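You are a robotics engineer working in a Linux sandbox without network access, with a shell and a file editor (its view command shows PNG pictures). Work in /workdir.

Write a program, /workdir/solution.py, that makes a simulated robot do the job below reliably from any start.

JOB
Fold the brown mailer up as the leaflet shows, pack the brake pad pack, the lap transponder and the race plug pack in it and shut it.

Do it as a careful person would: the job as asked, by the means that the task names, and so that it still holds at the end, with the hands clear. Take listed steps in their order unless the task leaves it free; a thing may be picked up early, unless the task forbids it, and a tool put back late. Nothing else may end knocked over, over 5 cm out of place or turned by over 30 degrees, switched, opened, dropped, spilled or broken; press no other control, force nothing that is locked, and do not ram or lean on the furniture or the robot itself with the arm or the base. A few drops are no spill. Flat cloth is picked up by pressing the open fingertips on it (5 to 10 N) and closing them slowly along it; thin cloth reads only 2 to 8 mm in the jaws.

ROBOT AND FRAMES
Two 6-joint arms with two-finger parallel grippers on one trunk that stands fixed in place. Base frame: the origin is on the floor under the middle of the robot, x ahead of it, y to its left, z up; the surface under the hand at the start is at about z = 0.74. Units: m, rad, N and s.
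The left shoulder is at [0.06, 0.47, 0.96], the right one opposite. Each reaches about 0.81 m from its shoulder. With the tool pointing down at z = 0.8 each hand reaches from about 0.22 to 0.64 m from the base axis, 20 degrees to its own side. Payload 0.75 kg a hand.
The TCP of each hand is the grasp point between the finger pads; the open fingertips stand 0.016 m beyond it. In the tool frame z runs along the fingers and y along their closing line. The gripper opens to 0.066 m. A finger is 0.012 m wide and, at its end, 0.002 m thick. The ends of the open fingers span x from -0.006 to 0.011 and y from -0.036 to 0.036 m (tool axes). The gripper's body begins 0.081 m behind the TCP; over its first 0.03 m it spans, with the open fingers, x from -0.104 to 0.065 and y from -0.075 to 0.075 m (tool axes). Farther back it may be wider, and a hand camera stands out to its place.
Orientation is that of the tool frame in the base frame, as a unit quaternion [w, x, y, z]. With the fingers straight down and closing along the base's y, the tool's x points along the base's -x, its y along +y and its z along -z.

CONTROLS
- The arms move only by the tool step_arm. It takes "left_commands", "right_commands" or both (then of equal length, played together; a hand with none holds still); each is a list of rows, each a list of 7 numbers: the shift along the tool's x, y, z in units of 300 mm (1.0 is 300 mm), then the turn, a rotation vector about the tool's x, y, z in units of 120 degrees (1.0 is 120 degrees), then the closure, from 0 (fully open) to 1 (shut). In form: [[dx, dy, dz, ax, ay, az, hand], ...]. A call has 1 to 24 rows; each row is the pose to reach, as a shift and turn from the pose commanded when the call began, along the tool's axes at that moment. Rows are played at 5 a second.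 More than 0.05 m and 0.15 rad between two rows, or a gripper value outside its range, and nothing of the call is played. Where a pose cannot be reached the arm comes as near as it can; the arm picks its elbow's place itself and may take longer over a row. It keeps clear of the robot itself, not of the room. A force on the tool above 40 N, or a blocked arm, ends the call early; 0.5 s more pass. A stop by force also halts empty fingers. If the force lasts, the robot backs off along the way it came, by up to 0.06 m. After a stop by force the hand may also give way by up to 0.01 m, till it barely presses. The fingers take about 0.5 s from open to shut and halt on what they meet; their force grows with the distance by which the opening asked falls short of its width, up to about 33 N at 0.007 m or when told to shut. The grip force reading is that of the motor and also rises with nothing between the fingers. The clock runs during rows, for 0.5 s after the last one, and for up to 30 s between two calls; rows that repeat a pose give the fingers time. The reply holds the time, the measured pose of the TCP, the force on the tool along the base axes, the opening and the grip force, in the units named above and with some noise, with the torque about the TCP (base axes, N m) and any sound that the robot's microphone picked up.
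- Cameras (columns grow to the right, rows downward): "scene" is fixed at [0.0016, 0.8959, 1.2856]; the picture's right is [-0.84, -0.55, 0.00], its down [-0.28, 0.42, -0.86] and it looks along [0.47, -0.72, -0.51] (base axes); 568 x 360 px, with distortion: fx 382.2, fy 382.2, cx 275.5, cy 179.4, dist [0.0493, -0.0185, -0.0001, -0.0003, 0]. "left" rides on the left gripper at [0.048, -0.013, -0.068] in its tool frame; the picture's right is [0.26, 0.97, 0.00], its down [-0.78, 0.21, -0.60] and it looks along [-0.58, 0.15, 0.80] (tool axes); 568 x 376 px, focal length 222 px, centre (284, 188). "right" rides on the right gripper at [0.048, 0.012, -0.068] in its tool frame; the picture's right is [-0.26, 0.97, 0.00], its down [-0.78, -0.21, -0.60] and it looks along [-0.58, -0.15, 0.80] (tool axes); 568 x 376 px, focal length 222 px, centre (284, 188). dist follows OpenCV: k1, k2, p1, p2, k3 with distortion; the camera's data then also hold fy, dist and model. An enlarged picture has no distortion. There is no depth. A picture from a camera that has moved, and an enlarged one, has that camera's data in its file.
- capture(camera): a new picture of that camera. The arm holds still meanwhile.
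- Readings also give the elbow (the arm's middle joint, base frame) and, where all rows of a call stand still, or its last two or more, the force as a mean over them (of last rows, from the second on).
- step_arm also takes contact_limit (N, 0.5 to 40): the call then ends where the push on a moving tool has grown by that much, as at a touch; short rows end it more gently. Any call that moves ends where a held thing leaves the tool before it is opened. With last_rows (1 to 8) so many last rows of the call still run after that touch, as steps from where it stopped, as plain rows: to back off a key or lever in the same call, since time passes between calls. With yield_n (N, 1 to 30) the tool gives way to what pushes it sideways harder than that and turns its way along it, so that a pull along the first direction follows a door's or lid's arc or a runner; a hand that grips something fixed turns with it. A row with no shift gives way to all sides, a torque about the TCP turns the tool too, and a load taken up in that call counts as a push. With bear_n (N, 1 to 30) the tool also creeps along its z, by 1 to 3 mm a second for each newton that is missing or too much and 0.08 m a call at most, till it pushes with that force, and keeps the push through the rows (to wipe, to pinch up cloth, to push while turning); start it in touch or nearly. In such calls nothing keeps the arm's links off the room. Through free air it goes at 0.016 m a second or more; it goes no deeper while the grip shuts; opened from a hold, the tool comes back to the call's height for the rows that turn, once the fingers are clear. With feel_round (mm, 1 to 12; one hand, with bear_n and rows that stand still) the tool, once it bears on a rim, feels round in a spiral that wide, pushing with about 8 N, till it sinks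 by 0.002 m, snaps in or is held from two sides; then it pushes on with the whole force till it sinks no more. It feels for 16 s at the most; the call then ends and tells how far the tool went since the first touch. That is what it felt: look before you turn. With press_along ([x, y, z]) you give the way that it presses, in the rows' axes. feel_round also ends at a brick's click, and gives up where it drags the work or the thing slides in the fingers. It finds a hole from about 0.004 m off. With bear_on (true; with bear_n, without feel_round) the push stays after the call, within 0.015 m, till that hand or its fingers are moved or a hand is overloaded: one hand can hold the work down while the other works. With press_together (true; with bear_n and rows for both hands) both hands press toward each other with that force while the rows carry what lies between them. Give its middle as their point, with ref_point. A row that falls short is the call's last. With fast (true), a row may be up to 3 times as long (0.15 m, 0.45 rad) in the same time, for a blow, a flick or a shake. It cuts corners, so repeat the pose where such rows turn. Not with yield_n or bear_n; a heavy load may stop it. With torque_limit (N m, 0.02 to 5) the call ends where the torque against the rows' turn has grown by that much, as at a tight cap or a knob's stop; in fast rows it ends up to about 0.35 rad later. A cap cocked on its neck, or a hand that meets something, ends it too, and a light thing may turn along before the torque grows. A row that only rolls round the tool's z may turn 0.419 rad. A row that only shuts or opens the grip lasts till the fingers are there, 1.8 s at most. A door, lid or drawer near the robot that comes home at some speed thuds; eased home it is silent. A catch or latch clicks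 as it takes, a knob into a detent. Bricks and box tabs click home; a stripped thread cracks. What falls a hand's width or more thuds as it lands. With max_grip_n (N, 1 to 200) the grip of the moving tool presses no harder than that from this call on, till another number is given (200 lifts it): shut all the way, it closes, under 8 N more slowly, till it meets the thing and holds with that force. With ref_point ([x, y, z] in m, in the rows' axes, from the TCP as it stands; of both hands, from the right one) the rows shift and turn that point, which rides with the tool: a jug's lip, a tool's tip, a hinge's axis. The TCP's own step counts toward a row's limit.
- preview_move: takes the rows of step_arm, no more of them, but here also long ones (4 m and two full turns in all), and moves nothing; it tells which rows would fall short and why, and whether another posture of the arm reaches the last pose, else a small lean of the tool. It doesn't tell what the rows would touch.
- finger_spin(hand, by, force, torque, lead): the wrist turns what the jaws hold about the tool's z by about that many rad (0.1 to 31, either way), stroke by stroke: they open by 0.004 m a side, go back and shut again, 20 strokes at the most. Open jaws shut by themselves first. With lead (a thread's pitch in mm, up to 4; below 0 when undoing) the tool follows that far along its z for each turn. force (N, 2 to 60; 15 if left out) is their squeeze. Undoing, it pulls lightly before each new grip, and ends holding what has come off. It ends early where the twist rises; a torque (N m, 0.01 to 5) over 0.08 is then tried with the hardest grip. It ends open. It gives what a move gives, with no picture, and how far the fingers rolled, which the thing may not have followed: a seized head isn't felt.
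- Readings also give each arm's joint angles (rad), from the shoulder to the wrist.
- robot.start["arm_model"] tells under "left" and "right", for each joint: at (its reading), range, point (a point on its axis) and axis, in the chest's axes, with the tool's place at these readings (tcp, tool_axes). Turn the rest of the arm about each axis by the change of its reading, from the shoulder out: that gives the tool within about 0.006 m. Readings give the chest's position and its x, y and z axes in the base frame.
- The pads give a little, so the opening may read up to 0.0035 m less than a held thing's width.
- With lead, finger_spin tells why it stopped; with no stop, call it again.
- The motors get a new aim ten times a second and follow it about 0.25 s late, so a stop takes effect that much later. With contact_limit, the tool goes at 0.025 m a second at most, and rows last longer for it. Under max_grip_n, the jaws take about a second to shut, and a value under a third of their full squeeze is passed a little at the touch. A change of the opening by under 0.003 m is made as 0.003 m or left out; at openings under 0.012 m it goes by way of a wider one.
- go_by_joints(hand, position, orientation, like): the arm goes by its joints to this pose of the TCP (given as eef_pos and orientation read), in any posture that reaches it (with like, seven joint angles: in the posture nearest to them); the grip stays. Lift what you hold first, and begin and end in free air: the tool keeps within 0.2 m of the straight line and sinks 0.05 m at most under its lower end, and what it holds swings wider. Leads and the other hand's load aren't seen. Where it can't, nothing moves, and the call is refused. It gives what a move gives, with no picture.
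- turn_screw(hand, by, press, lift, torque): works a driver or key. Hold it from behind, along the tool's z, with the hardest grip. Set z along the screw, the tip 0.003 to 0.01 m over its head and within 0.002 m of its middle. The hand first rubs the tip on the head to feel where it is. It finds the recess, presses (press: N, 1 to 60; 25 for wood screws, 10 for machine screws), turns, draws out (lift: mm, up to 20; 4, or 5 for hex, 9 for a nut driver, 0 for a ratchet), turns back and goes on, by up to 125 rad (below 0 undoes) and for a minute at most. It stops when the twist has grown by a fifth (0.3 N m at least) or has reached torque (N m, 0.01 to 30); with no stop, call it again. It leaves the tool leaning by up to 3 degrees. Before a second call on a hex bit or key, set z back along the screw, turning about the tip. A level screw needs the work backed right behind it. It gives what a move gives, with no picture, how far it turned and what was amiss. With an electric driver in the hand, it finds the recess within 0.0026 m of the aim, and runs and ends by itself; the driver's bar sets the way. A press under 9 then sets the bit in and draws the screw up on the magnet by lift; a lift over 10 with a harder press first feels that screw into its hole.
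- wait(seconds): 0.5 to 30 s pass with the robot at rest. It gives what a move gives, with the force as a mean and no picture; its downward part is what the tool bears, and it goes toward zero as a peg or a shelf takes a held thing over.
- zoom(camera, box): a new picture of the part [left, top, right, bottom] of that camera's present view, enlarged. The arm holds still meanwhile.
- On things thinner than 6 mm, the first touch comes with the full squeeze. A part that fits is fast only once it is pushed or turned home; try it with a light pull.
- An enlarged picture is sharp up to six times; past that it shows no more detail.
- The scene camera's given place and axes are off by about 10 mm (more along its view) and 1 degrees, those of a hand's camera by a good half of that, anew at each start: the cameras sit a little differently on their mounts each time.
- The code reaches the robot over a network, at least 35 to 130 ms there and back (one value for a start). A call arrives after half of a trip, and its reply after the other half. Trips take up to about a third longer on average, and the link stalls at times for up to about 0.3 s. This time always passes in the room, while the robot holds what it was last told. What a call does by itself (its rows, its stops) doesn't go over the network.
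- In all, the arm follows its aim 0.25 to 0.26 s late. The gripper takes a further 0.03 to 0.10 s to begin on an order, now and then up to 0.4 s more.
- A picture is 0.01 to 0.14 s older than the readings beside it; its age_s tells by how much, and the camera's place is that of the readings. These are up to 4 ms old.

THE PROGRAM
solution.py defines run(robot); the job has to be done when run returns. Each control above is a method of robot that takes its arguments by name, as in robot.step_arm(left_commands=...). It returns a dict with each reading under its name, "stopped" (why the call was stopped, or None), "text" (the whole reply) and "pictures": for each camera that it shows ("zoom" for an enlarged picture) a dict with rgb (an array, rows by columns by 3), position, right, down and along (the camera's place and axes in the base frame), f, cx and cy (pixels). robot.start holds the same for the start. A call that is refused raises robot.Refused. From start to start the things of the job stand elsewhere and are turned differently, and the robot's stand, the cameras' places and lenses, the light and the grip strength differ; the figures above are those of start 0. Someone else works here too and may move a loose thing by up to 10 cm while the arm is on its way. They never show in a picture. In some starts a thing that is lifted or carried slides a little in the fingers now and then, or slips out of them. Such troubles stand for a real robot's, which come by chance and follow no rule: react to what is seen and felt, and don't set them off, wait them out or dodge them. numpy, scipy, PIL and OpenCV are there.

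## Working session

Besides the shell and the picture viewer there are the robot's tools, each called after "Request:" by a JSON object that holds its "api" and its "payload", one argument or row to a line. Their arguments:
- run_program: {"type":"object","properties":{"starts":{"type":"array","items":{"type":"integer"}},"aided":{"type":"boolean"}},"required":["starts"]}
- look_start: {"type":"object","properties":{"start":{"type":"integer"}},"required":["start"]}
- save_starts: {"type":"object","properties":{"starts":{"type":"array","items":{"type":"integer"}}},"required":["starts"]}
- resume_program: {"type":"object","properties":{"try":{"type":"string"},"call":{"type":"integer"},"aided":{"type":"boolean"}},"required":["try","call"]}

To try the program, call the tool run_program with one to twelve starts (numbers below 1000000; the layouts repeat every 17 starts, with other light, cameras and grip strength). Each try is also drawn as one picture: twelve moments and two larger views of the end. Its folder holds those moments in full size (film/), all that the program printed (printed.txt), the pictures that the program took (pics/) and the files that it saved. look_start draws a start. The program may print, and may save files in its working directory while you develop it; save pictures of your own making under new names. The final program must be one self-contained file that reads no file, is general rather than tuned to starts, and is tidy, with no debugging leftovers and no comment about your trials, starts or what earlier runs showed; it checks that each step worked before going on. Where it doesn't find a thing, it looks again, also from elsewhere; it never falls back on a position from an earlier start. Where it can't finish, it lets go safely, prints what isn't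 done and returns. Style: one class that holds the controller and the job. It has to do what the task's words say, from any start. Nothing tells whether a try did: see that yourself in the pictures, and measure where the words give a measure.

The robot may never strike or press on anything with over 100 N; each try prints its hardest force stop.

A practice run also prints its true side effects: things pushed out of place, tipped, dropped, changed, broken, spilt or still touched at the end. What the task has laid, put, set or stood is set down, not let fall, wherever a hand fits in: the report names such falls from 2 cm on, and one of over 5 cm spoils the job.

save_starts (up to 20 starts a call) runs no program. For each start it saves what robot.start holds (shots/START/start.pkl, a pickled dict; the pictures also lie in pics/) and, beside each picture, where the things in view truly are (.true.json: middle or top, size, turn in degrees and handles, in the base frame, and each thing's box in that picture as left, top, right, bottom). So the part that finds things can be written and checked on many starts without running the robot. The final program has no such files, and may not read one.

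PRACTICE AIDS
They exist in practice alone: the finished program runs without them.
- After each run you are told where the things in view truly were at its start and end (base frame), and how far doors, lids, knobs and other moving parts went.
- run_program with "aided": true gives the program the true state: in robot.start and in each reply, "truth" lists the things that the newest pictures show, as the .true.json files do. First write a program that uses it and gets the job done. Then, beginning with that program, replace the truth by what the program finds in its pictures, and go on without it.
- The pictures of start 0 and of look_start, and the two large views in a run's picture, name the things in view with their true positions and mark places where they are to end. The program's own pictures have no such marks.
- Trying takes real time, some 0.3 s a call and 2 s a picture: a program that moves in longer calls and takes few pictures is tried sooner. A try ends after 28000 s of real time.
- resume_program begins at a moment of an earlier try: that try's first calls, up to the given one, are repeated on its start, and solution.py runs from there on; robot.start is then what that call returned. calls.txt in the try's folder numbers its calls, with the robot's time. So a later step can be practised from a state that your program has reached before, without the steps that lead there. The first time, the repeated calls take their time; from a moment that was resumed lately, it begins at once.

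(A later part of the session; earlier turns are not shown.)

```bash
cd /workdir && ls runs | tail -20 && cat runs/085_start700017/printed.txt && cmp solution.py dev/old/final_081.py && echo same && wc -l dev/p*.py
```

```text
080_start4016
084_start4015
084_start5000
084_start5010
084_start6003
084_start6025
084_start6038
084_start6106
085_start700009
085_start700010
085_start700013
085_start700014
085_start700015
085_start700017
085_start700018
085_start700019
085_start700020
085_start700022
085_start700024
085_start700025
Stopped: the front edge did not come up. Not done: the front and back walls; the ears; the side walls; packing the brake pad pack; packing the lap transponder; packing the race plug pack; the lid's wings; shutting the lid.
same
   363 dev/p0_head.py
   220 dev/p1_arm.py
   238 dev/p2_see.py
   143 dev/p3_a_observe.py
   169 dev/p3_start.py
   181 dev/p4_moves.py
   315 dev/p5_things.py
   450 dev/p6_fold.py
    63 dev/p7_job.py
    70 dev/p9_dev.py
    10 dev/pics.py
  2222 total
```

View /workdir/runs/085_start700017/film.png

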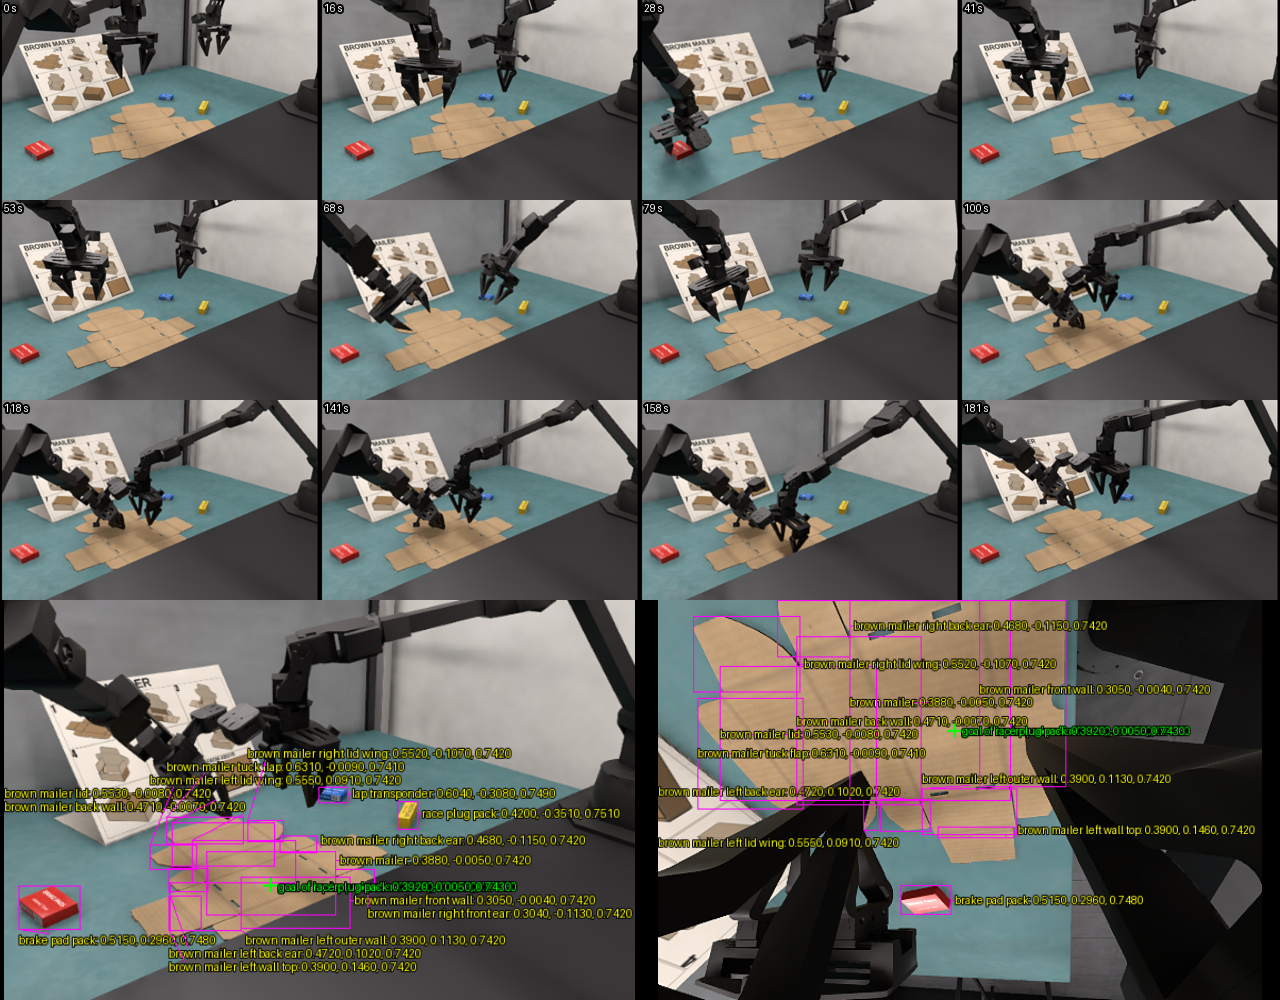

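```bash
cd /workdir && cat dev/p4_moves.py && sed -n 1,140p dev/p6_fold.py
```

```text
    # ---------------------------------------------------------------- moves on the mailer

    @staticmethod
    def until(done, step, *arguments, tries=3):
        """Repeats a step until it has worked."""
        for _ in range(tries):
            if not done():
                if _: print("AGAIN", step.__name__, *[a for a in arguments if isinstance(a, str)])
                step(*arguments)
        if not done():
            raise Stuck("the step '%s' did not work" % step.__name__.replace("_", " "))

    def spot(self, hand, u, v, w):
        """A place on the mailer with u counted towards this hand's side."""
        return self.at(SIDE[hand] * u, v, w)

    def towards(self, hand, u, v, w):
        return rz(self.place[2]) @ np.array([SIDE[hand] * u, v, w], float)

    def tool(self, hand, inward=0.0, back=0.0, spin=0.0):
        """Tool axes for fingers that slant inwards and towards the lid.

        Without spin the jaws close along v and the camera is on the hand's own side; spin turns the camera
        from there towards the front.
        """
        side = SIDE[hand]
        inward, back, spin = np.radians([inward, back, spin])
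        return rz(self.place[2]) @ rx(back) @ ry(side * inward) @ rz(-side * spin) @ np.diag([side, -side, -1.0])

    @staticmethod
    def toe(axes, gap, finger=None):
        """From the middle between the fingertips to the lowest tip: of both, or of the one that lies towards `finger`."""
        side = 0.0 if finger is None else np.sign(axes[:, 1] @ finger)
        across = side * gap / 2 if side else -np.clip(axes[2, 1] / 0.03, -1, 1) * (gap / 2 + 0.002)
        return axes @ [-0.005 * np.clip(axes[2, 0] / 0.1, -1, 1), across, 0]

    def on(self, hand, panel, point):
        """Where a point of the flat blank now is, with u counted towards this hand's side."""
        shift, axes = panel_frames(self.angles, self.base)[panel]
        return self.at(*(shift + axes @ (np.array(point, float) * [SIDE[hand], 1, 1])))

    def facing(self, hand, panel, vector):
        """A direction on the flat blank as it now lies on a panel."""
        return rz(self.place[2]) @ panel_frames(self.angles, self.base)[panel][1] @ (np.array(vector, float) * [SIDE[hand], 1, 1])

    def swing(self, hand, panel, point, angles, axes, gap, finger, push, step):
        """Rows that keep a fingertip on a point of a panel while its creases fold to these angles."""
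        before, rows = dict(self.angles), []
        count = int(np.ceil(max(abs(angles[name] - before[name]) for name in angles) / step))
        for s in np.arange(1, count + 1) / count:
            self.angles.update({name: before[name] + s * (angle - before[name]) for name, angle in angles.items()})
            rows.append((self.on(hand, panel, point) - self.toe(axes, gap, finger), axes, 1 - gap / FULL_OPEN,
                         self.facing(hand, panel, push)))
        return rows

    def against(self, hand, panel, point, axes, gap=0.0, finger=None):
        """The fingertips' place when a finger, or the shut pair, lies against a panel's outer face with its tip at `point`."""
        side = 0.0 if finger is None else np.sign(axes[:, 1] @ finger)
        s = np.linspace(0, 1, 80)[:, None]
        flanks = np.vstack([(1 - s) * [x0, sign * y0, 0] + s * [x1, sign * y1, -51] for x0, x1 in ((-5.5, -22), (4.5, 19))
                            for y0, y1 in ((0, 5), (2, 26)) for sign in ((side,) if side else (-1, 1))])
        panel_axes = rz(self.place[2]) @ panel_frames(self.angles, self.base)[panel][1]
        flat = np.array([SIDE[hand] * point[0], point[1], 0]) + flanks @ axes.T @ panel_axes
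        outline = cv2.convexHull(np.array(PANELS[panel][3], np.float32))
        over = [cv2.pointPolygonTest(outline, (p[0], p[1]), False) >= 0 for p in flat]
        return self.on(hand, panel, (*point, -flat[over, 2].max())) - axes[:, 1] * side * gap / 2

    def sweep(self, hand, panel, creases, stops, finger=None, step=5.0):
        """Rows that push a panel round creases. A stop is their angles, the tip's point, the tool's slants, gap and force."""
        creases = [creases] if isinstance(creases, str) else creases
        rows, stops = [], [np.hstack(stop).astype(float) for stop in stops]
        for first, last in zip(stops[:1] + stops, stops):
            change = np.split(last - first, [-7, -5, -2])
            count = int(np.ceil(max(abs(change[0]).sum() / step, np.linalg.norm(change[1]) / 10, np.linalg.norm(change[2]) / 6,
                                    abs(change[3][0]) / 0.008, 1)))
            for *angles, u, v, inward, back, spin, gap, force in np.linspace(first, last, count + 1)[1:]:
                self.angles.update(zip(creases, angles))
                axes = self.tool(hand, inward, back, spin)
                rows.append((self.against(hand, panel, (u, v), axes, gap, finger), axes, 1 - gap / FULL_OPEN,
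                             self.facing(hand, panel, (0, 0, force))))
                self.trace(rows[-1])
        return rows

    def hold(self, hand, place, axes, gap, *creases, force=HOLD, height=25):
        """Pins the card to the table with the fingertips, and looks whether they have come down at that place on it."""
        for _ in range(3):
            tip = self.spot(hand, *place) - self.toe(axes, gap)
            self.follow(hand, dict(tip=tip + UP * height / 1000, axes=axes, gap=gap), dict(tip=tip + UP * 0.006, speed=0.08),
                        dict(tip=tip, speed=0.03), *(dict(push=-UP * force * s) for s in (0.3, 0.6, 1, 1)))
            self.observe(*creases)
            if np.linalg.norm(self.spot(hand, *place) - self.toe(axes, gap) - self.tip(hand)[0]) < ASTRAY:
                return
            print("AGAIN hold")
            self.lift_off(hand, height)
        raise Stuck("the %s hand did not get hold of the mailer" % hand)

    def pins(self, hand):
        return self.push[hand] is not None and np.linalg.norm(self.tip(hand)[0] - self.goal[hand][0]) < ASTRAY

    def lift_off(self, hand, height=25):
        self.follow(hand, dict(), dict(), dict(tip=self.goal[hand][0] + UP * height / 1000, speed=0.08))

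    def braced(self, hand, rows, force=HOLD):
        """Runs the rows of one hand while the other pins the card and takes up their push."""
        other = OTHER[hand]
        pushes = [-UP * force - (0 if row[3] is None else row[3] * [0.9, 0.9, 0]) for row in rows]
        self.play(**{hand: rows, other: [(*self.goal[other], self.closure[other], push) for push in pushes]})

    def come(self, hand, row, *offsets, speed=0.06):
        """Approaches the pose of a row by way of these offsets from it."""
        tip, axes, closure, _ = row
        gap = FULL_OPEN * (1 - closure)
        stops = [dict(tip=tip + self.towards(hand, *offset) / 1000, axes=axes, gap=gap) for offset in offsets]
        self.follow(hand, *stops, dict(tip=tip, speed=speed))

    def raise_edge(self, hand, panel, edge, way, axes, crease, angle, rest, force):
        """Leans a fingertip against the cut edge of a flat panel and carries that edge up by friction."""
        along, now = self.towards(hand, *way, 0), self.angles[crease]
        point = (*edge, -np.clip(self.local(self.on(hand, panel, (*edge, 0)))[2], 0, 4))
        touch = self.on(hand, panel, point) - self.toe(axes, FULL_OPEN, -along)
        clear, down = touch - along * 0.008, -6 * UP * (point[2] > -4)
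        self.follow(hand, dict(tip=clear + UP * 0.025, axes=axes, gap=FULL_OPEN), dict(tip=clear + UP * 0.005, speed=0.07))
        self.settle(hand)
        self.follow(hand, dict(tip=clear, speed=0.025), dict(push=down), dict(tip=touch, speed=0.015, push=down))
        self.braced(hand, self.route(hand, [dict(push=along * force * s + down) for s in (0.25, 0.5, 0.75, 1, 1)]))
        shift, rows, push = (self.tip(hand)[0] - touch) * [1, 1, 0], [], np.r_[way, 0] * force
        for to, step in ((now + 0.6, 0.3), (now + 2, 0.7), (now + 5, 1.5), (angle, 2.5)):
            rows += self.swing(hand, panel, point, {crease: to}, axes, FULL_OPEN, -along, push, step)
        self.braced(hand, [(row[0] + shift, *row[1:]) for row in rows])
        self.wait(3)
        self.say("raised", cams=(hand,))
        rows = self.swing(hand, panel, point, {crease: rest}, axes, FULL_OPEN, -along, push, 4)
        self.braced(hand, [(row[0] + shift, *row[1:3], row[3] * s) for row, s in zip(rows, np.linspace(0.8, 0, len(rows)))])
        self.move(hand, self.goal[hand][0] - self.facing(hand, panel, (*way, 0)) * 0.012, speed=0.04)

    def pinched(self, hand, panel, point, slant):
        """The row in which the fingers pinch a panel at a point, slanting in from its far outer side."""
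        along = self.facing(hand, panel, (-np.sin(np.radians(slant)), -np.cos(np.radians(slant)), 0))
        across = self.facing(hand, panel, (0, 0, SIDE[hand]))
        return self.on(hand, panel, (*point, CARD / 2)), np.c_[np.cross(across, along), across, along], 1.0, None

    def take(self, grips):
        """Pinches panels; a grip is the arguments of `pinched`."""
        rows = {}
        for hand, grip in grips.items():
            tip, axes = self.pinched(hand, *grip)[:2]
            rows[hand] = self.route(hand, [dict(tip=tip - 0.052 * axes[:, 2], axes=axes, gap=0.04), dict(tip=tip, speed=0.08)]
                                    + [dict(gap=0)] * 4)
        self.play(squeeze=200, **rows)

    def bend(self, grips, angles):
        """Turns pinched panels until the creases have these angles."""
        before, rows = dict(self.angles), {hand: [] for hand in grips}
        count = int(np.ceil(max(abs(angle - before[name]) for name, angle in angles.items()) / 5 + 0.01))
        for s in np.arange(1, count + 1) / count:
            self.angles.update({name: before[name] + s * (angle - before[name]) for name, angle in angles.items()})
            for hand, grip in grips.items():
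                rows[hand].append(self.pinched(hand, *grip))
                self.trace(rows[hand][-1])
        self.play(**rows)

    def leave(self, *hands, gap=0.04, back=0.055):
        """Opens pinching fingers and draws them back."""
        self.play(**{h: self.route(h, [dict(gap=gap)] * 3 + [dict(tip=self.goal[h][0] - back * self.goal[h][1][:, 2])])
                     for h in hands})

    def hop(self, hand, place, slants):
        """Goes by the joints to a place beside the mailer; the spin may be more than half a turn away."""
        tip = self.spot(hand, *place)
        near = solve_joints(hand, tip, self.tool(hand, *slants[:2]), ELBOW_UP)
        if near[4] < 0:
            near = wrap(near + [0, 0, 0, np.pi, -2 * near[4], np.pi])
        near[5] += SIDE[hand] * np.radians(slants[2])
        self.jump(hand, tip, self.tool(hand, *slants), near)

    def park(self, *hands):
        """Takes hands to their places beside the mailer, from where their cameras overlook it."""
        self.play(free=True, **{h: self.line(h, self.spot(h, *PARK[0]), self.tool(h, *PARK[1]), FULL_OPEN) for h in hands})
        for hand in self.adrift.intersection(hands):
            self.jump(hand, *self.goal[hand])

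    # ---------------------------------------------------------------- front and back walls

    def start_front(self, hand):
        """Lifts the blank's front edge, gets a finger under it and breaks the front crease over that finger."""
        other, front = OTHER[hand], self.towards(hand, 0, -1, 0)
        lifter, holder = self.tool(hand, 0, 7, 0), self.tool(other, 39, 0, 0)
        self.play(**{other: self.line(other, self.spot(other, 15, 92, 60), holder, 0.03),
                     hand: self.line(hand, self.spot(hand, 10, -78, 60), lifter, FULL_OPEN)})
        self.base = "back"
        self.hold(other, (0, 92, CARD), holder, 0.03, "back")
        for angle, force in ((42, 11), (46, 13), (50, 14), (50, 15)):
            if self.angles["back"] > 11.5:
                break
            self.raise_edge(hand, "front", (0, -103.7), (0, 1), lifter, "back", angle, 15, force)
            self.observe("back")
        if self.angles["back"] < 7:
            raise Stuck("the front edge did not come up")
        axes, point = self.tool(hand, 0, 23, 0), (22, -104)
        under = self.against(hand, "front", point, axes, FULL_OPEN, front) - 0.002 * UP
        self.follow(hand, dict(tip=under + 0.012 * front + 0.008 * UP, axes=axes, speed=0.06), dict(tip=under, speed=0.03))
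        self.lift_off(other, 45)
        bend = np.degrees(np.arcsin(min(self.local(under + self.toe(axes, FULL_OPEN, front))[2] / 48, 0.8)))
        holder = self.tool(other, 41, 0, 0)
        floor = self.spot(other, 34, 17, CARD) - self.toe(holder, 0.036)
        self.follow(other, dict(tip=floor + 0.045 * UP, axes=holder, gap=0.036), dict(tip=floor + 0.018 * UP, speed=0.07))
        self.say("under", cams=(hand,))
        self.base = "floor"
        self.angles["front"] = bend
        first = (bend, (22, -101), (0, 23, 0), FULL_OPEN, 4)
        bent, push = self.against(hand, "front", first[1], axes, FULL_OPEN, front), self.facing(hand, "front", (0, 1, 4))
        ramp = np.linspace(0.1, 1, 10)
        self.play(**{hand: [(under + (bent - under) * s, axes, 0.0, push * s) for s in ramp],
                     other: [(floor + 0.018 * UP * max(1 - 1.5 * s, 0), holder, self.closure[other], -UP * 28 * s)
                             for s in ramp]})
        self.observe("front")
        high = (72, (22, -100), (18, 20, 0), FULL_OPEN, 3)
        self.braced(hand, self.sweep(hand, "front", "front", [first, high], front, 4), 28)
        self.wait(5)
        self.say("72", cams=(hand,))
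        self.braced(hand, self.sweep(hand, "front", "front", [high, (32, (22, -101), (12, 21, 0), FULL_OPEN, 0)], front, 7))
        self.angles["front"] = 38
        self.lift_off(other, 15)

    def fold_front(self, hand):
        """Folds the front wall far enough over that it springs back to upright."""
        other, front = OTHER[hand], self.towards(hand, 0, -1, 0)
        if self.angles["front"] < 22:
            self.start_front(hand)
        self.hold(other, (33, 39, CARD), self.tool(other, 33, 0, 0), 0.025, "front", height=15)
        point, now = (22, -100), self.angles["front"]
        if now > 22:
            stops = [(32, (22, -101), (12, 21, 0), FULL_OPEN, 0), (70, point, (16, 25, 2), 0.06, 4),
                     (100, point, (16, 31, 12), 0.04, 4.5), (125, point, (16, 35, 18), 0.028, 5),
                     (152, point, (16, 38, 23), 0.018, 5)]
            first = int(now > 60)
            rows = self.sweep(hand, "front", "front", [(now - 6, *stops[first][1:4], 0)] + stops[first + 1:4], front)
            if np.linalg.norm(rows[0][0] - self.goal[hand][0]) > 0.04:
                self.come(hand, rows[0], (0, -8, 60), (0, -8, 12))
            self.braced(hand, rows)
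            self.braced(hand, self.sweep(hand, "front", "front", stops[3:], front, 2), 21)
            self.wait(6)
            self.say("front over", cams=(hand,))
            back = [(*stop[:4], stop[4] * share) for stop, share in zip(stops[:0:-1], (1, 0.7, 0.2, 0))]
            self.braced(hand, self.sweep(hand, "front", "front", back, front, 7), 21)
            self.angles.update({"front": 87, "left front ear": -12, "right front ear": -12})
        self.move(hand, self.goal[hand][0] + self.towards(hand, 0.02, 0, 0.05))
        self.park(hand)
        self.observe("front", "back", "left front ear", "right front ear")
        self.lift_off(other, 80)
        self.park(other)

    def start_back(self, hand):
        """Raises the back wall part of the way, with a finger under a wing and the lid as a lever."""
        other, wing, point, finger = OTHER[hand], hand + " wing", (113, 180), self.towards(hand, 1, 1, 0)
        holder = self.tool(other, 28, 0, 0)
        self.play(**{hand: self.line(hand, self.spot(hand, 150, 140, 100), self.tool(hand, 30, 0, 45), FULL_OPEN),
                     other: self.line(other, self.spot(other, 20, -10, 90), holder, 0.02)})
        self.hold(other, (0, -13, CARD), holder, 0.02, "back")
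        now = max(self.angles["back"] - 3, 2)
        stops = [(now, point, (43, 0, 90), FULL_OPEN, 0), (now + 9, point, (43, 0, 85), FULL_OPEN, 1),
                 (max(now + 10, 35), point, (46, 0, 60), FULL_OPEN, 1.5), (76, point, (52, 0, 15), FULL_OPEN, 1.5)]
        rows = self.sweep(hand, wing, "back", stops, finger, 3)
        rows = [(np.maximum(tip, [-1, -1, TABLE + 0.002 - self.toe(axes, FULL_OPEN)[2]]), axes, *rest)
                for tip, axes, *rest in rows]
        self.come(hand, rows[0], (32, 0, 35), (26, 0, 3), speed=0.04)
        self.braced(hand, rows)
        self.wait(5)
        self.say("72", cams=(hand,))
        self.braced(hand, self.sweep(hand, wing, "back", [stops[-1], (25, point, (46, 0, 60), FULL_OPEN, 0)], finger))
        self.angles["back"] = 33
        self.move(hand, self.goal[hand][0] + self.towards(hand, 0.075, 0, 0.015))
        self.lift_off(other, 75)

    def fold_back(self, hand):
        """Folds the back wall far enough over that it springs back to upright."""
        other, high, above, angle = OTHER[hand], (55, 0, 0), (22, 0, 0), 151
        if self.angles["back"] < 22:
            self.start_back(hand)
        holder = self.tool(other, 32, 0, 0)
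        self.move(other, self.spot(other, 190, 15, 65), holder, 0.06)
        self.hold(other, (193, 15, CARD), holder, 0.06, "back")
        now = self.angles["back"]
        if now > 22:
            for slant in (8, 14, 20, 26):
                point = 58, 232 + slant / 4
                lever = [(now - 4, point, (53, slant, 0), 0, 0), (now + 8, point, (53, slant - 2, 0), 0, 0.7),
                         (max(now + 10, 76), (58, 232), high, 0, 1), (120, (50, 230), (45, -10, 0), 0, 1),
                         (140, (30, 224), above, 0, 1)]
                rows = self.sweep(hand, "tuck", "back", lever, step=4)
                if self.joints_for(hand, rows[0][0] + [0.003, 0, 0], rows[0][1], ELBOW_UP) is not None:
                    break
            slide = [(140, (30, 210), above, 0, 1), (angle - 6, (20, 150), above, 0, 2.5), (angle - 1, (10, 120), above, 0, 4)]
            press = [(angle - 1, (10, 112), above, 0, 4), (angle, (10, 106), above, 0, 7)]
            self.come(hand, rows[0], (85, 0, 25), (30, 0, 5))
            self.braced(hand, rows + self.sweep(hand, "lid", "back", slide) + self.sweep(hand, "back", "back", press))
            self.wait(6)
            self.say("back over", cams=(hand, other))
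            self.braced(hand, self.sweep(hand, "lid", "back", slide[::-1]) + self.sweep(hand, "tuck", "back", lever[:1:-1]))
            self.angles.update(back=87, lid=5)
            self.move(hand, self.goal[hand][0] + self.towards(hand, 0.1, 0, 0.01))
        self.lift_off(other, 60)
        self.park(*HANDS)
        self.observe("back", "lid", "front")

    # ---------------------------------------------------------------- ears and side walls

    def fold_ear(self, hand, wall, angle):
        """Pushes an ear in, low down, where the push does not lean its wall."""
        name, (sign, heights, slants) = "%s %s ear" % (hand, wall), EAR_PUSH[wall]
        points, now = [(121, sign * (54 + height)) for height in heights], self.angles[name]
        stops = [(now - 13, points[0], slants[0], 0, 0), (now + 8, points[0], slants[0], 0, 1.5),
                 (90, points[1], slants[1], 0, 1.7), (angle, points[2], slants[2], 0, 2)]
        if wall == "back":
            self.hop(hand, ASIDE, slants[0])
        rows = self.sweep(hand, name, name, stops, step=6)
        self.come(hand, rows[0], (70, 0, 65), (30, 0, 15))
        self.braced(hand, rows)
        self.wait(6)
        self.say(name + " over", cams=(hand,))
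```

```bash
cd /workdir && cat runs/085_start700017/calls.txt | tail -75 | cut -c1-170; cat dev/f3.py dev/p9_dev.py dev/keep.sh
```

```text
56 68.0 s step_arm
57 68.1 s capture
58 68.2 s capture
59 68.3 s zoom
60 68.4 s zoom
61 72.2 s step_arm
62 72.3 s capture
63 72.4 s capture
64 73.9 s step_arm
65 74.0 s capture
66 74.1 s capture
67 78.3 s step_arm
68 78.4 s capture
69 78.5 s capture
70 78.6 s capture
71 84.9 s step_arm
72 87.5 s step_arm
73 87.6 s capture
74 87.7 s capture
75 87.8 s zoom
76 90.3 s step_arm
77 91.3 s step_arm
78 93.1 s step_arm
79 94.7 s step_arm
80 99.8 s step_arm
81 103.4 s wait
82 105.4 s step_arm
83 106.4 s step_arm
84 106.5 s capture
85 106.6 s capture
86 106.7 s zoom
87 109.5 s step_arm
88 110.5 s step_arm
89 111.5 s step_arm
90 113.3 s step_arm
91 115.0 s step_arm
92 118.2 s step_arm
93 121.2 s step_arm
94 124.8 s wait
95 127.0 s step_arm
96 128.2 s step_arm
97 128.2 s capture
98 128.3 s capture
99 128.4 s zoom
100 131.0 s step_arm
101 132.0 s step_arm
102 133.0 s step_arm
103 134.0 s step_arm
104 135.8 s step_arm
105 137.4 s step_arm
106 140.6 s step_arm
107 143.6 s step_arm
108 147.2 s wait
109 149.6 s step_arm
110 150.6 s step_arm
111 150.7 s capture
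112 150.8 s capture
113 150.9 s zoom
114 153.8 s step_arm
115 154.8 s step_arm
116 155.8 s step_arm
117 157.6 s step_arm
118 159.2 s step_arm
119 162.4 s step_arm
120 165.6 s step_arm
121 169.2 s wait
122 171.6 s step_arm
123 172.6 s step_arm
124 172.7 s capture
125 172.8 s capture
126 172.9 s zoom
127 174.9 s go_by_joints
128 177.7 s step_arm
129 178.5 s go_by_joints
130 181.1 s step_arm
def run(robot):
    Packer(Counting(robot)).work()
    # dev helpers
    def trouble(self, text):
        print("TROUBLE #%d" % self.robot.n, " | ".join(l for l in text.split("\n") if not l.startswith(("left_", "right_", "chest", "left joints", "right joints"))))
    def truth(self, reply=None):
        reply = self.seen if reply is None else reply
        return {t["name"].replace("brown mailer ", ""): t for t in reply.get("truth") or []}
    @staticmethod
    def ab(n):
        n = n.replace(" wall", "").replace("lid wing", "wing").replace(" flap", "")
        return "".join(w[0] for w in n.split()).upper() if " " in n else n
    def hands_text(self):
        return " ".join("%s %s/%s" % (h[0], self.local(self.tip(h)[0]).round(0), (self.local(self.tip(h)[0]) - self.local(self.goal[h][0])).round(1)) for h in HANDS if self.tip(h)[0][2] < .9 or np.linalg.norm(self.tip(h)[0] - self.goal[h][0]) > .005)
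    def say(self, label="", cams=("left",)):
        if not VERBOSE:
            self.dump(); print("[%s t=%.0f #%d]" % (label, self.reading["time"], self.robot.n), self.hands_text()); return {}
        d = {}; V = []
        for c in cams:
            V.append(self.look(c)); d.update(self.truth())
        s = " ".join("%s=%.1f" % (self.ab(n), t["now"]) for n, t in sorted(d.items()) if "now" in t and abs(t["now"] - self.__dict__.setdefault("told", {}).get(n, 0)) > .6 and not self.told.update({n: t["now"]}))
        m = d.get("brown mailer")
        if m: s += " | M %s %s t%s" % (self.local(np.array(m["centre"])).round(0), round(m["yaw"] - np.degrees(self.place[2]), 1), m["tilt"])
        self.dump()
        print("[%s t=%.0f #%d]" % (label, self.reading["time"], self.robot.n), s, "|", self.hands_text())
        return d
    def report(self, creases, views, x, q):
        d = {}
        for r in self.replies: d.update(self.truth(r))
        T = {self.ab(n): t["now"] for n, t in d.items() if "now" in t}; self.__dict__.setdefault("told", {}).update({n: t["now"] for n, t in d.items() if "now" in t})
        self.keep("obs:" + ",".join(creases), views, d)
        s = " ".join("%s=%.0f%s" % (self.ab(n), a, "(%.0f)" % T[self.ab(n)] if abs(T.get(self.ab(n), a) - a) > 2 else "") for n, a in zip(PANELS, x[3:])
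                     if n in creases or abs(a - self.angles[n]) > 3 or (abs(T.get(self.ab(n), a) - a) > 5 and n not in self.locked))
        m, c = d.get("brown mailer"), self.folded(x)
        e = np.r_[((c[0][0] + c[1][0] @ [0, 0, .0014])[:2] - m["centre"][:2] - self.gauge[:2]) * 1000, np.degrees(wrap(x[2] - self.gauge[2] - np.radians(m["yaw"])))] if m else np.zeros(3)
        print("[obs t=%.0f #%d] q%.2f moved %s%s" % (self.reading["time"], self.robot.n, q, ((x[:3] - self.place) * [1000, 1000, 57.3]).round(0), " ERR%s" % e.round(1) if abs(e).max() > 1.8 else ""), s, "|", self.hands_text())
        before = self.place, self.angles; self.place, self.angles = x[:3], dict(zip(PANELS, x[3:])); self.dump(); self.place, self.angles = before
    def packed(self, name, hand):
        self.keep("packed " + name, [self.look(hand)]); d = self.truth()
        print("    packed", *["%s %s %.0f t%s;" % (n[:5], self.local(np.array(d[n]["centre"]) + [*self.gauge[:2], 0]).round(0), d[n]["yaw"] - np.degrees(self.place[2]), d[n]["tilt"]) for n in THINGS if n in d and abs(d[n]["centre"][1]) < .15])
    def trace(self, row): pass
    def set_gauge(self):
        m = self.truth().get("brown mailer"); self.gauge = self.place - np.r_[m["centre"][:2], np.radians(m["yaw"])] if m else np.zeros(3)
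    def keep(self, label, views, truth=None):
        import pickle
        V = [{k: cv2.imencode(".jpg", np.clip(x, 0, 255).round().astype("u1"), [1, 97, cv2.IMWRITE_JPEG_SAMPLING_FACTOR, cv2.IMWRITE_JPEG_SAMPLING_FACTOR_444])[1] if k == "image" else x for k, x in v.items() if k not in ("hidden", "tone", "card", "region", "edges")} for v in views]
        pickle.dump(dict(label=label, views=V, truth=truth or self.truth(), place=self.place, angles=dict(self.angles), base=self.base, gauge=self.__dict__.get("gauge"), locked=set(self.locked),
                         hands={h: (*self.tip(h), self.reading[h + "_gripper_width"]) for h in HANDS}), open("o%03d.pkl" % (self.robot.n - (label == "survey")), "wb"))
    def where(self, label, *hands):
        print("  ", label, "#%d" % self.robot.n, " ".join("%s %s/%s g%.1f F%s" % (h[0], self.local(self.tip(h)[0]).round(1), (self.local(self.tip(h)[0]) - self.local(self.goal[h][0])).round(1), self.reading[h + "_gripper_width"] * 1000, (np.array(self.reading[h + "_force"]) @ rz(self.place[2])).round(0)) for h in hands), *[k for k in self.reading if not k.startswith(("left", "right", "chest", "time", "stopped", "text", "pictures", "truth"))])
    def dump(self, name=None):
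        import pickle, zlib
        d = {k: v for k, v in self.__dict__.items() if k not in ("robot", "seen", "views", "replies", "send")}
        d["calls"] = self.robot.n; d["reading"] = {k: v for k, v in self.reading.items() if k != "pictures"}
        d["overview"] = dict(self.overview, image=np.zeros(self.overview["image"].shape, "u1"))
        open("s%d.pkl" % self.robot.n, "wb").write(zlib.compress(pickle.dumps(d)))

VERBOSE = False
_print = print
def print(*a, **k):
    if __name__ == "__main__" and not globals().get("LOG"): return _print(*a, **k)
    with open("log.txt", "a") as f: _print(*a, **{**k, "file": f})
    if a and str(a[0]).startswith(("Stopped", "The mailer", "TROUBLE", "SLIPPED", "AGAIN", "NOTICED")): _print(*[str(x)[:230] for x in a])
class Counting:
    def __init__(self, robot, n=0):
        self.r, self.n, self.start, self.Refused = robot, n, robot.start, robot.Refused
    def __getattr__(self, name):
        def call(**kw):
            self.n += 1
            return getattr(self.r, name)(**kw)
        return call
np.set_printoptions(precision=4, suppress=True, linewidth=200)
#!/bin/sh
for d in /workdir/runs/$1_start*; do n=$(basename $d | sed 's/start//'); mkdir -p /workdir/data/$n; cp $d/o*.pkl $d/s*.pkl $d/printed.txt $d/log.txt /workdir/data/$n/ 2>/dev/null; done
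```

```bash
cd /workdir && cat dev/p7_job.py && cat dev/p3_start.py && cat dev/build.py
```

```text
    # ---------------------------------------------------------------- the job

    def lay_out(self):
        """Slides the blank to where both hands can work on it, clears that place and calibrates closely there."""
        self.begin()
        bench, within = self.choose_bench(), np.array([0.003, 0.008, 0.035])
        for _ in range(3):
            self.slide_to(bench, within)
            self.make_room([self.place])
            self.notice_moves(self.survey(CLOSE_LOOKS))
            self.set_gauge(); print("place", self.place - BENCH, {k[:5]: v.round(3) for k, v in self.things.items()}); self.say("ready")
            if self.lies_at(bench, 2.5 * within) and not self.make_room([self.place]):
                return
        raise Stuck("the blank did not stay in its place")

    def fold_walls(self):
        hand = "right" if placed(self.place, [0, 0.2])[1] > -0.015 else "left"
        self.until(lambda: self.angles["front"] > 78, self.fold_front, hand)
        self.until(lambda: self.angles["back"] > 76, self.fold_back, OTHER[hand])
        self.slide_to(BENCH + [0.002, 0, 0], (0.0065, 0.015, 0.05))

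    def fold_all_ears(self):
        for hand in HANDS[::-1]:
            self.fold_ears(hand)

    def fold_sides(self):
        for hand in HANDS[::-1]:
            self.fold_side(hand)
            self.centre_box(hand)

    def let_go(self):
        """Eases each arm, puts back what it carries, opens its fingers and draws it back."""
        for hand in HANDS:
            with suppress(Stuck, Slipped, self.robot.Refused):
                self.jump(hand, *self.tip(hand))
                if self.carried and self.carried[0] == hand:
                    tip, axes, q = self.taken_from
                    self.move(hand, np.r_[self.goal[hand][0][:2], TABLE + 0.105])
                    self.jump(hand, tip + 0.1 * UP, axes, q)
                    self.move(hand, tip, speed=0.05)
            closure = max(1 - (self.reading[hand + "_gripper_width"] + 0.015) / FULL_OPEN, 0.0)
            away = self.tip(hand)[1][2] - UP
            rows = [[*map(float, away * s), 0, 0, 0, closure] for s in np.clip(np.arange(-3, 7) * 0.03, 0, 1)]
            with suppress(self.robot.Refused):
                self.robot.step_arm(**{hand + "_commands": rows})

    def work(self):
        """Does the steps in their order; where one cannot be finished for any reason, lets go and tells what is left."""
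        steps = [("laying the blank out", self.lay_out), ("the front and back walls", self.fold_walls),
                 ("the ears", self.fold_all_ears), ("the side walls", self.fold_sides),
                 *(("packing the " + name, partial(self.pack, name)) for name in THINGS),
                 ("the lid's wings", self.fold_wings), ("shutting the lid", self.shut)]
        for number, (_, step) in list(enumerate(steps))[self.__dict__.get("first", 0):]:
            try:
                self.first = number
                step()
            except Exception as reason:
                import traceback; print(traceback.format_exc())
                self.let_go()
                print("Stopped: %s. Not done: %s." % (reason, "; ".join(name for name, _ in steps[number:])))
                return
        print("The mailer is folded, packed and shut.")

    # ---------------------------------------------------------------- getting ready

    def look_round(self, poses):
        """Pictures of both hand cameras from several arm postures, and close ones of the fingers."""
        views, fingers = [], []
        for k, (x, y, z, towards, tilt, roll) in enumerate(poses):
            axes = {h: lean(SIDE[h] * towards, tilt, SIDE[h] * roll) for h in HANDS}
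            self.play(free=True, **{h: self.line(h, [x, -SIDE[h] * y, z], axes[h], FULL_OPEN) for h in HANDS})
            views += [self.look(h) for h in HANDS]
            if k == 2:
                fingers = [self.look(h, [164, 105, 404, 264]) for h in HANDS]
        return views + [self.look("scene")], fingers

    def survey(self, poses, reaches=NEAR_SEARCH):
        """Finds the flat blank and calibrates the arms and cameras on it."""
        for _ in range(3):
            views, fingers = self.look_round(poses)
            before = self.belief, self.error, self.scene_error
            score, self.place = self.find_blank(views[:-1])
            self.calibrate(views[:-1], fingers, reaches)
            self.aim_overview(views[-1])
            fits = self.calibrate(views, fingers, keep=True)
            print("survey %.2f" % score, " ".join("%d/%.2f" % f for f in fits))
            self.keep("survey", views)
            counts, misses = np.transpose(fits[:len(views)])
            matched = min(counts[:-1:2].sum(), counts[1::2].sum()) > 150 and counts[-1] > 60
            if score > 0.4 and matched and np.sum((counts > 40) & (misses > 1.2)) < 2:
                return views
            self.belief, self.error, self.scene_error = before
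            reaches = WIDE_SEARCH[:3] + reaches
        raise Stuck("the flat mailer was not found")

    def begin(self):
        """Takes a first estimate from the pictures of the start, then looks over the whole table."""
        pictures = self.robot.start["pictures"]
        views = [self.view_of(camera, pictures[camera]) for camera in ("scene", *HANDS)]
        self.overview = views[0]
        for view in views[1:]:
            self.find_mount(view)
            self.posed(view)
        score, self.place = self.find_blank(views)
        if score > 0.4:
            self.aim_overview(views[0])
            self.calibrate(views, views[1:], WIDE_SEARCH)
        for hand in sorted(HANDS, key=lambda h: -SIDE[h] * self.tip(h)[0][1]):
            self.jump(hand, [0.33, -SIDE[hand] * 0.3, 0.98], lean(0, 0))
        views = self.survey(WIDE_LOOKS, WIDE_SEARCH)
        for name in THINGS:
            self.locate(name, views)
        self.map_table(views)

    def map_table(self, views):
        """Finds the table's rim, and how far each of its cells is from that rim or anything on it, and from the leaflet."""
        table, paper, close = np.zeros((3, *GRID.shape[:2]))
        for view in views:
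            pixels, depth = project(view, GRID)
            colour = np.nan_to_num(sample(view["image"], pixels)) * (depth > 0.05)[..., None]
            # Seen at a low angle, the table may shine and lose its colour, so steep views count most.
            seen, weight = self.colours(colour)[1], colour.any(-1) * unit(view["at"] - GRID)[..., 2] ** 3
            table += seen * weight * (0.5 if view["camera"] == "scene" else 1)
            if seen.any() and view["camera"] in HANDS:
                white = colour.min(-1) > np.maximum(np.median(colour[seen][:, 1]), 0.8 * colour.max(-1))
                paper += (white & ~seen) * weight
                close += (seen - 0.5) * weight * (sample(np.float32(self.finger_mask(view)), pixels) == 0)
        free = np.uint8(table > paper)
        shapes = [placed(self.place, np.array(panel[3]) / 1000) for panel in PANELS.values()]
        for shape in shapes + [corners(THINGS[name], place)[:, :2] for name, place in self.things.items()]:
            cells = cv2.convexHull(np.int32(np.round((shape - GRID[0, 0, :2]) / CELL)[:, ::-1]))
            cv2.polylines(cv2.fillConvexPoly(free, cells, 1), [cells], True, 1, 2)
        free = cv2.morphologyEx(free, cv2.MORPH_CLOSE, np.ones((3, 3), np.uint8))
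        _, labels, stats, _ = cv2.connectedComponentsWithStats(1 - free)
        free[stats[labels, cv2.CC_STAT_AREA] < 200] = 1
        top = np.uint8((close > 0) & (GRID[..., 0] > PLATFORM[0]))
        rim = cv2.convexHull(cv2.findNonZero(cv2.morphologyEx(top, cv2.MORPH_OPEN, np.ones((9, 9), np.uint8))))
        self.table_rim = np.float32(GRID[rim[:, 0, 1], rim[:, 0, 0], :2])
        self.table_room = cv2.distanceTransform(free & cv2.fillConvexPoly(np.zeros_like(free), rim, 1), cv2.DIST_L2, 5) * CELL
        self.leaflet_room = cv2.distanceTransform(free | (GRID[..., 0] < 0.48), cv2.DIST_L2, 5) * CELL

    def choose_bench(self):
        """The place nearest to the bench where the flat blank is clear of the leaflet and leaves room for a finger in front."""
        rim = blank_edges(10.0)[0]

        def cost(place):
            on_leaflet = np.maximum(0.013 - room(self.leaflet_room, placed(place, rim)), 0).sum()
            off_table = max(0.012 - cv2.pointPolygonTest(self.table_rim, placed(place, [0, -0.113]), True), 0)
            return np.abs(place - BENCH) @ [1, 0.5, 0.12] + 30 * on_leaflet + 3 * off_table

        changes = product(np.arange(-2, 6) * 0.005, np.arange(-3, 4) * 0.011, np.radians(np.arange(-21, 22, 3)))
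        return min((BENCH + change for change in changes), key=cost)

    def way_to(self, goal):
        """Places along which the mailer can slide to a goal, drawn back as far as the leaflet needs."""
        rim, middle = blank_edges(10.0)[0], BLANK_MIDDLE
        if self.angles["back"] > 60:
            rim, middle = rim[np.abs(rim[:, 1]) < 0.06], np.zeros(2)
        ends = np.array([placed(self.place, middle), placed(goal, middle)])
        yaws = self.place[2] + np.linspace(0, wrap(goal[2] - self.place[2]), 30)
        direct = np.array([[*placed(np.r_[centre, yaw], -middle), yaw] for centre, yaw in zip(np.linspace(*ends, 30), yaws)])
        needed = min(0.012, *(room(self.leaflet_room, placed(place, rim)).min() - 0.001 for place in direct[[0, -1]]))
        back = next((back for back in np.arange(0, 0.06, 0.005)
                     if all(room(self.leaflet_room, placed(p - [back, 0, 0], rim)).min() >= needed for p in direct)), 0.03)
        way = np.vstack([direct[0], direct - [back, 0, 0], direct[-1]])
        length = np.r_[0, np.cumsum(np.linalg.norm(np.diff(way, axis=0) * [1, 1, 0.2], axis=1) + 1e-9)]
        steps = np.linspace(0, length[-1], int(length[-1] / 0.007) + 3)
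        return np.array([np.interp(steps, length, column) for column in way.T]).T

    def press_tracks(self, way):
        """The tracks of points on the mailer that the hands, or at need one hand, can press on over the first part of a way."""
        points = PRESS_POINTS if self.angles["back"] < 60 else np.array([(-0.18, 0), (0.18, 0)])
        tracks = np.array([placed(place, points) for place in way])
        usable, ahead = {}, tracks[..., 0] + 0.025 * unit(np.gradient(tracks, axis=0) + 1e-9)[..., 0]
        for hand in HANDS:
            wrist = np.linalg.norm(tracks - [0, SIDE[hand] * 0.1] - SHOULDER[hand][:2], axis=2)
            clear = np.minimum(room(self.table_room, tracks), room(self.leaflet_room, tracks) - 0.04).reshape(wrist.shape)
            usable[hand] = (wrist > 0.2) & (wrist < 0.565) & (tracks[..., 0] > 0.268) & (ahead > 0.258) & (clear > 0.012)
        apart = tracks[:, :, None, 1] - tracks[:, None, :, 1]
        lasting = np.cumprod(usable["left"][:, :, None] & usable["right"][:, None] & (apart > 0.17), 0)
        worth = lasting.sum(0) + (lasting * np.minimum(apart, 0.36)).mean(0)
        left, right = np.unravel_index(worth.argmax(), worth.shape)
        count = lasting[:, left, right].sum()
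        if count >= min(4, len(way)):
            return {"left": tracks[:count, left], "right": tracks[:count, right]}
        for point, hand in product(np.linalg.norm(points - BLANK_MIDDLE, axis=1).argsort(), HANDS):
            if usable[hand][:9, point].all():
                return {hand: tracks[:9, point]}
        raise Stuck("the mailer lies out of reach")

    def lies_at(self, goal, within):
        return bool(np.all(np.abs([*(goal - self.place)[:2], wrap(goal[2] - self.place[2])]) < within))

    def slide_to(self, goal, within):
        """Slides the mailer over the table under a fingertip of each hand. It lags behind them, so this takes several goes."""
        axes = {hand: lean(SIDE[hand] * 90, 28) for hand in HANDS}
        for attempt in range(18):
            if self.lies_at(goal, np.multiply(within, max(1, attempt / 8))):
                return
            way = self.way_to(goal)
            if self.make_room(way):
                self.overlook()
                way = self.way_to(goal)
            tracks = {hand: np.c_[track, np.full(len(track), TABLE + CARD / 1000)] - self.toe(axes[hand], 0.012)
                      for hand, track in self.press_tracks(way[:30]).items()}
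            for hand in set(HANDS) - set(tracks):
                self.withdraw(hand)
            self.play(free=True, **{h: self.line(h, tips[0] + 0.07 * UP, axes[h], 0.012) for h, tips in tracks.items()})
            travel, rows = {hand: np.linalg.norm(tips[-1] - tips[0]) for hand, tips in tracks.items()}, {}
            for hand, tips in tracks.items():
                force = 5 + 9 * travel[hand] / max(travel.values())
                slide = [dict(tip=b, push=force * (0.5 * unit(b - a) - UP)) for a, b in zip(tips, tips[1:])]
                down = [dict(tip=tips[0] + 0.008 * UP), dict(tip=tips[0], speed=0.03), dict(push=-force * UP)]
                up = [dict(push=-force * UP), dict(), dict(tip=tips[-1] + 0.07 * UP, speed=0.08)]
                rows[hand] = self.route(hand, down + slide + slide[-1:] + up)
            self.play(**rows)
            self.place = way[len(tips) - 1]
            self.overlook()
            print("slid", list(tracks), len(tips), len(way), (self.place - way[len(tips) - 1]).round(4))
        raise Stuck("the mailer could not be slid into place")

    def overlook(self):
        """Finds the mailer anew from above."""
        if self.angles["back"] > 60:
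            self.park(*HANDS)
            self.observe()
            return
        views = self.look_round([(0.37, 0.16, 0.93, 50, 15, 0)])[0]
        self.place = self.find_blank(views)[1]
        self.calibrate(views)
        self.notice_moves(views)
"""build.py exp.py [state.pkl ...] -> solution.py (dev build)"""
import sys,glob,base64
src=''.join(open(f).read() for f in sorted(glob.glob('/workdir/dev/p[0-9]_*.py')))
if len(sys.argv)>2:
    src+='\nSTATES=%r\n'%[base64.b64encode(open(f,'rb').read()) for f in sys.argv[2:]]
    src+='''
def resumed(robot, GAP0=0.0187):
    import pickle,base64,zlib
    S=[pickle.loads(zlib.decompress(base64.b64decode(x))) for x in STATES]
    st=min(S,key=lambda d:sum(np.abs(np.subtract(d['reading'][k],robot.start[k])).sum() for k in ('left_joint angles','right_joint angles'))+abs(d['reading']['time']-robot.start.get('time',0))/100) if len(S)>1 else S[0]
    s=Packer.__new__(Packer); s.__dict__.update(dict(sizes=dict(THINGS),fallen=set(),wing_gaps=dict.fromkeys(WINGS,GAP0)),**st); s.robot=Counting(robot,s.calls)
    return s
'''
if len(sys.argv)>1: src+='\n'+open(sys.argv[1]).read()
open('/workdir/solution.py','w').write(src)
```

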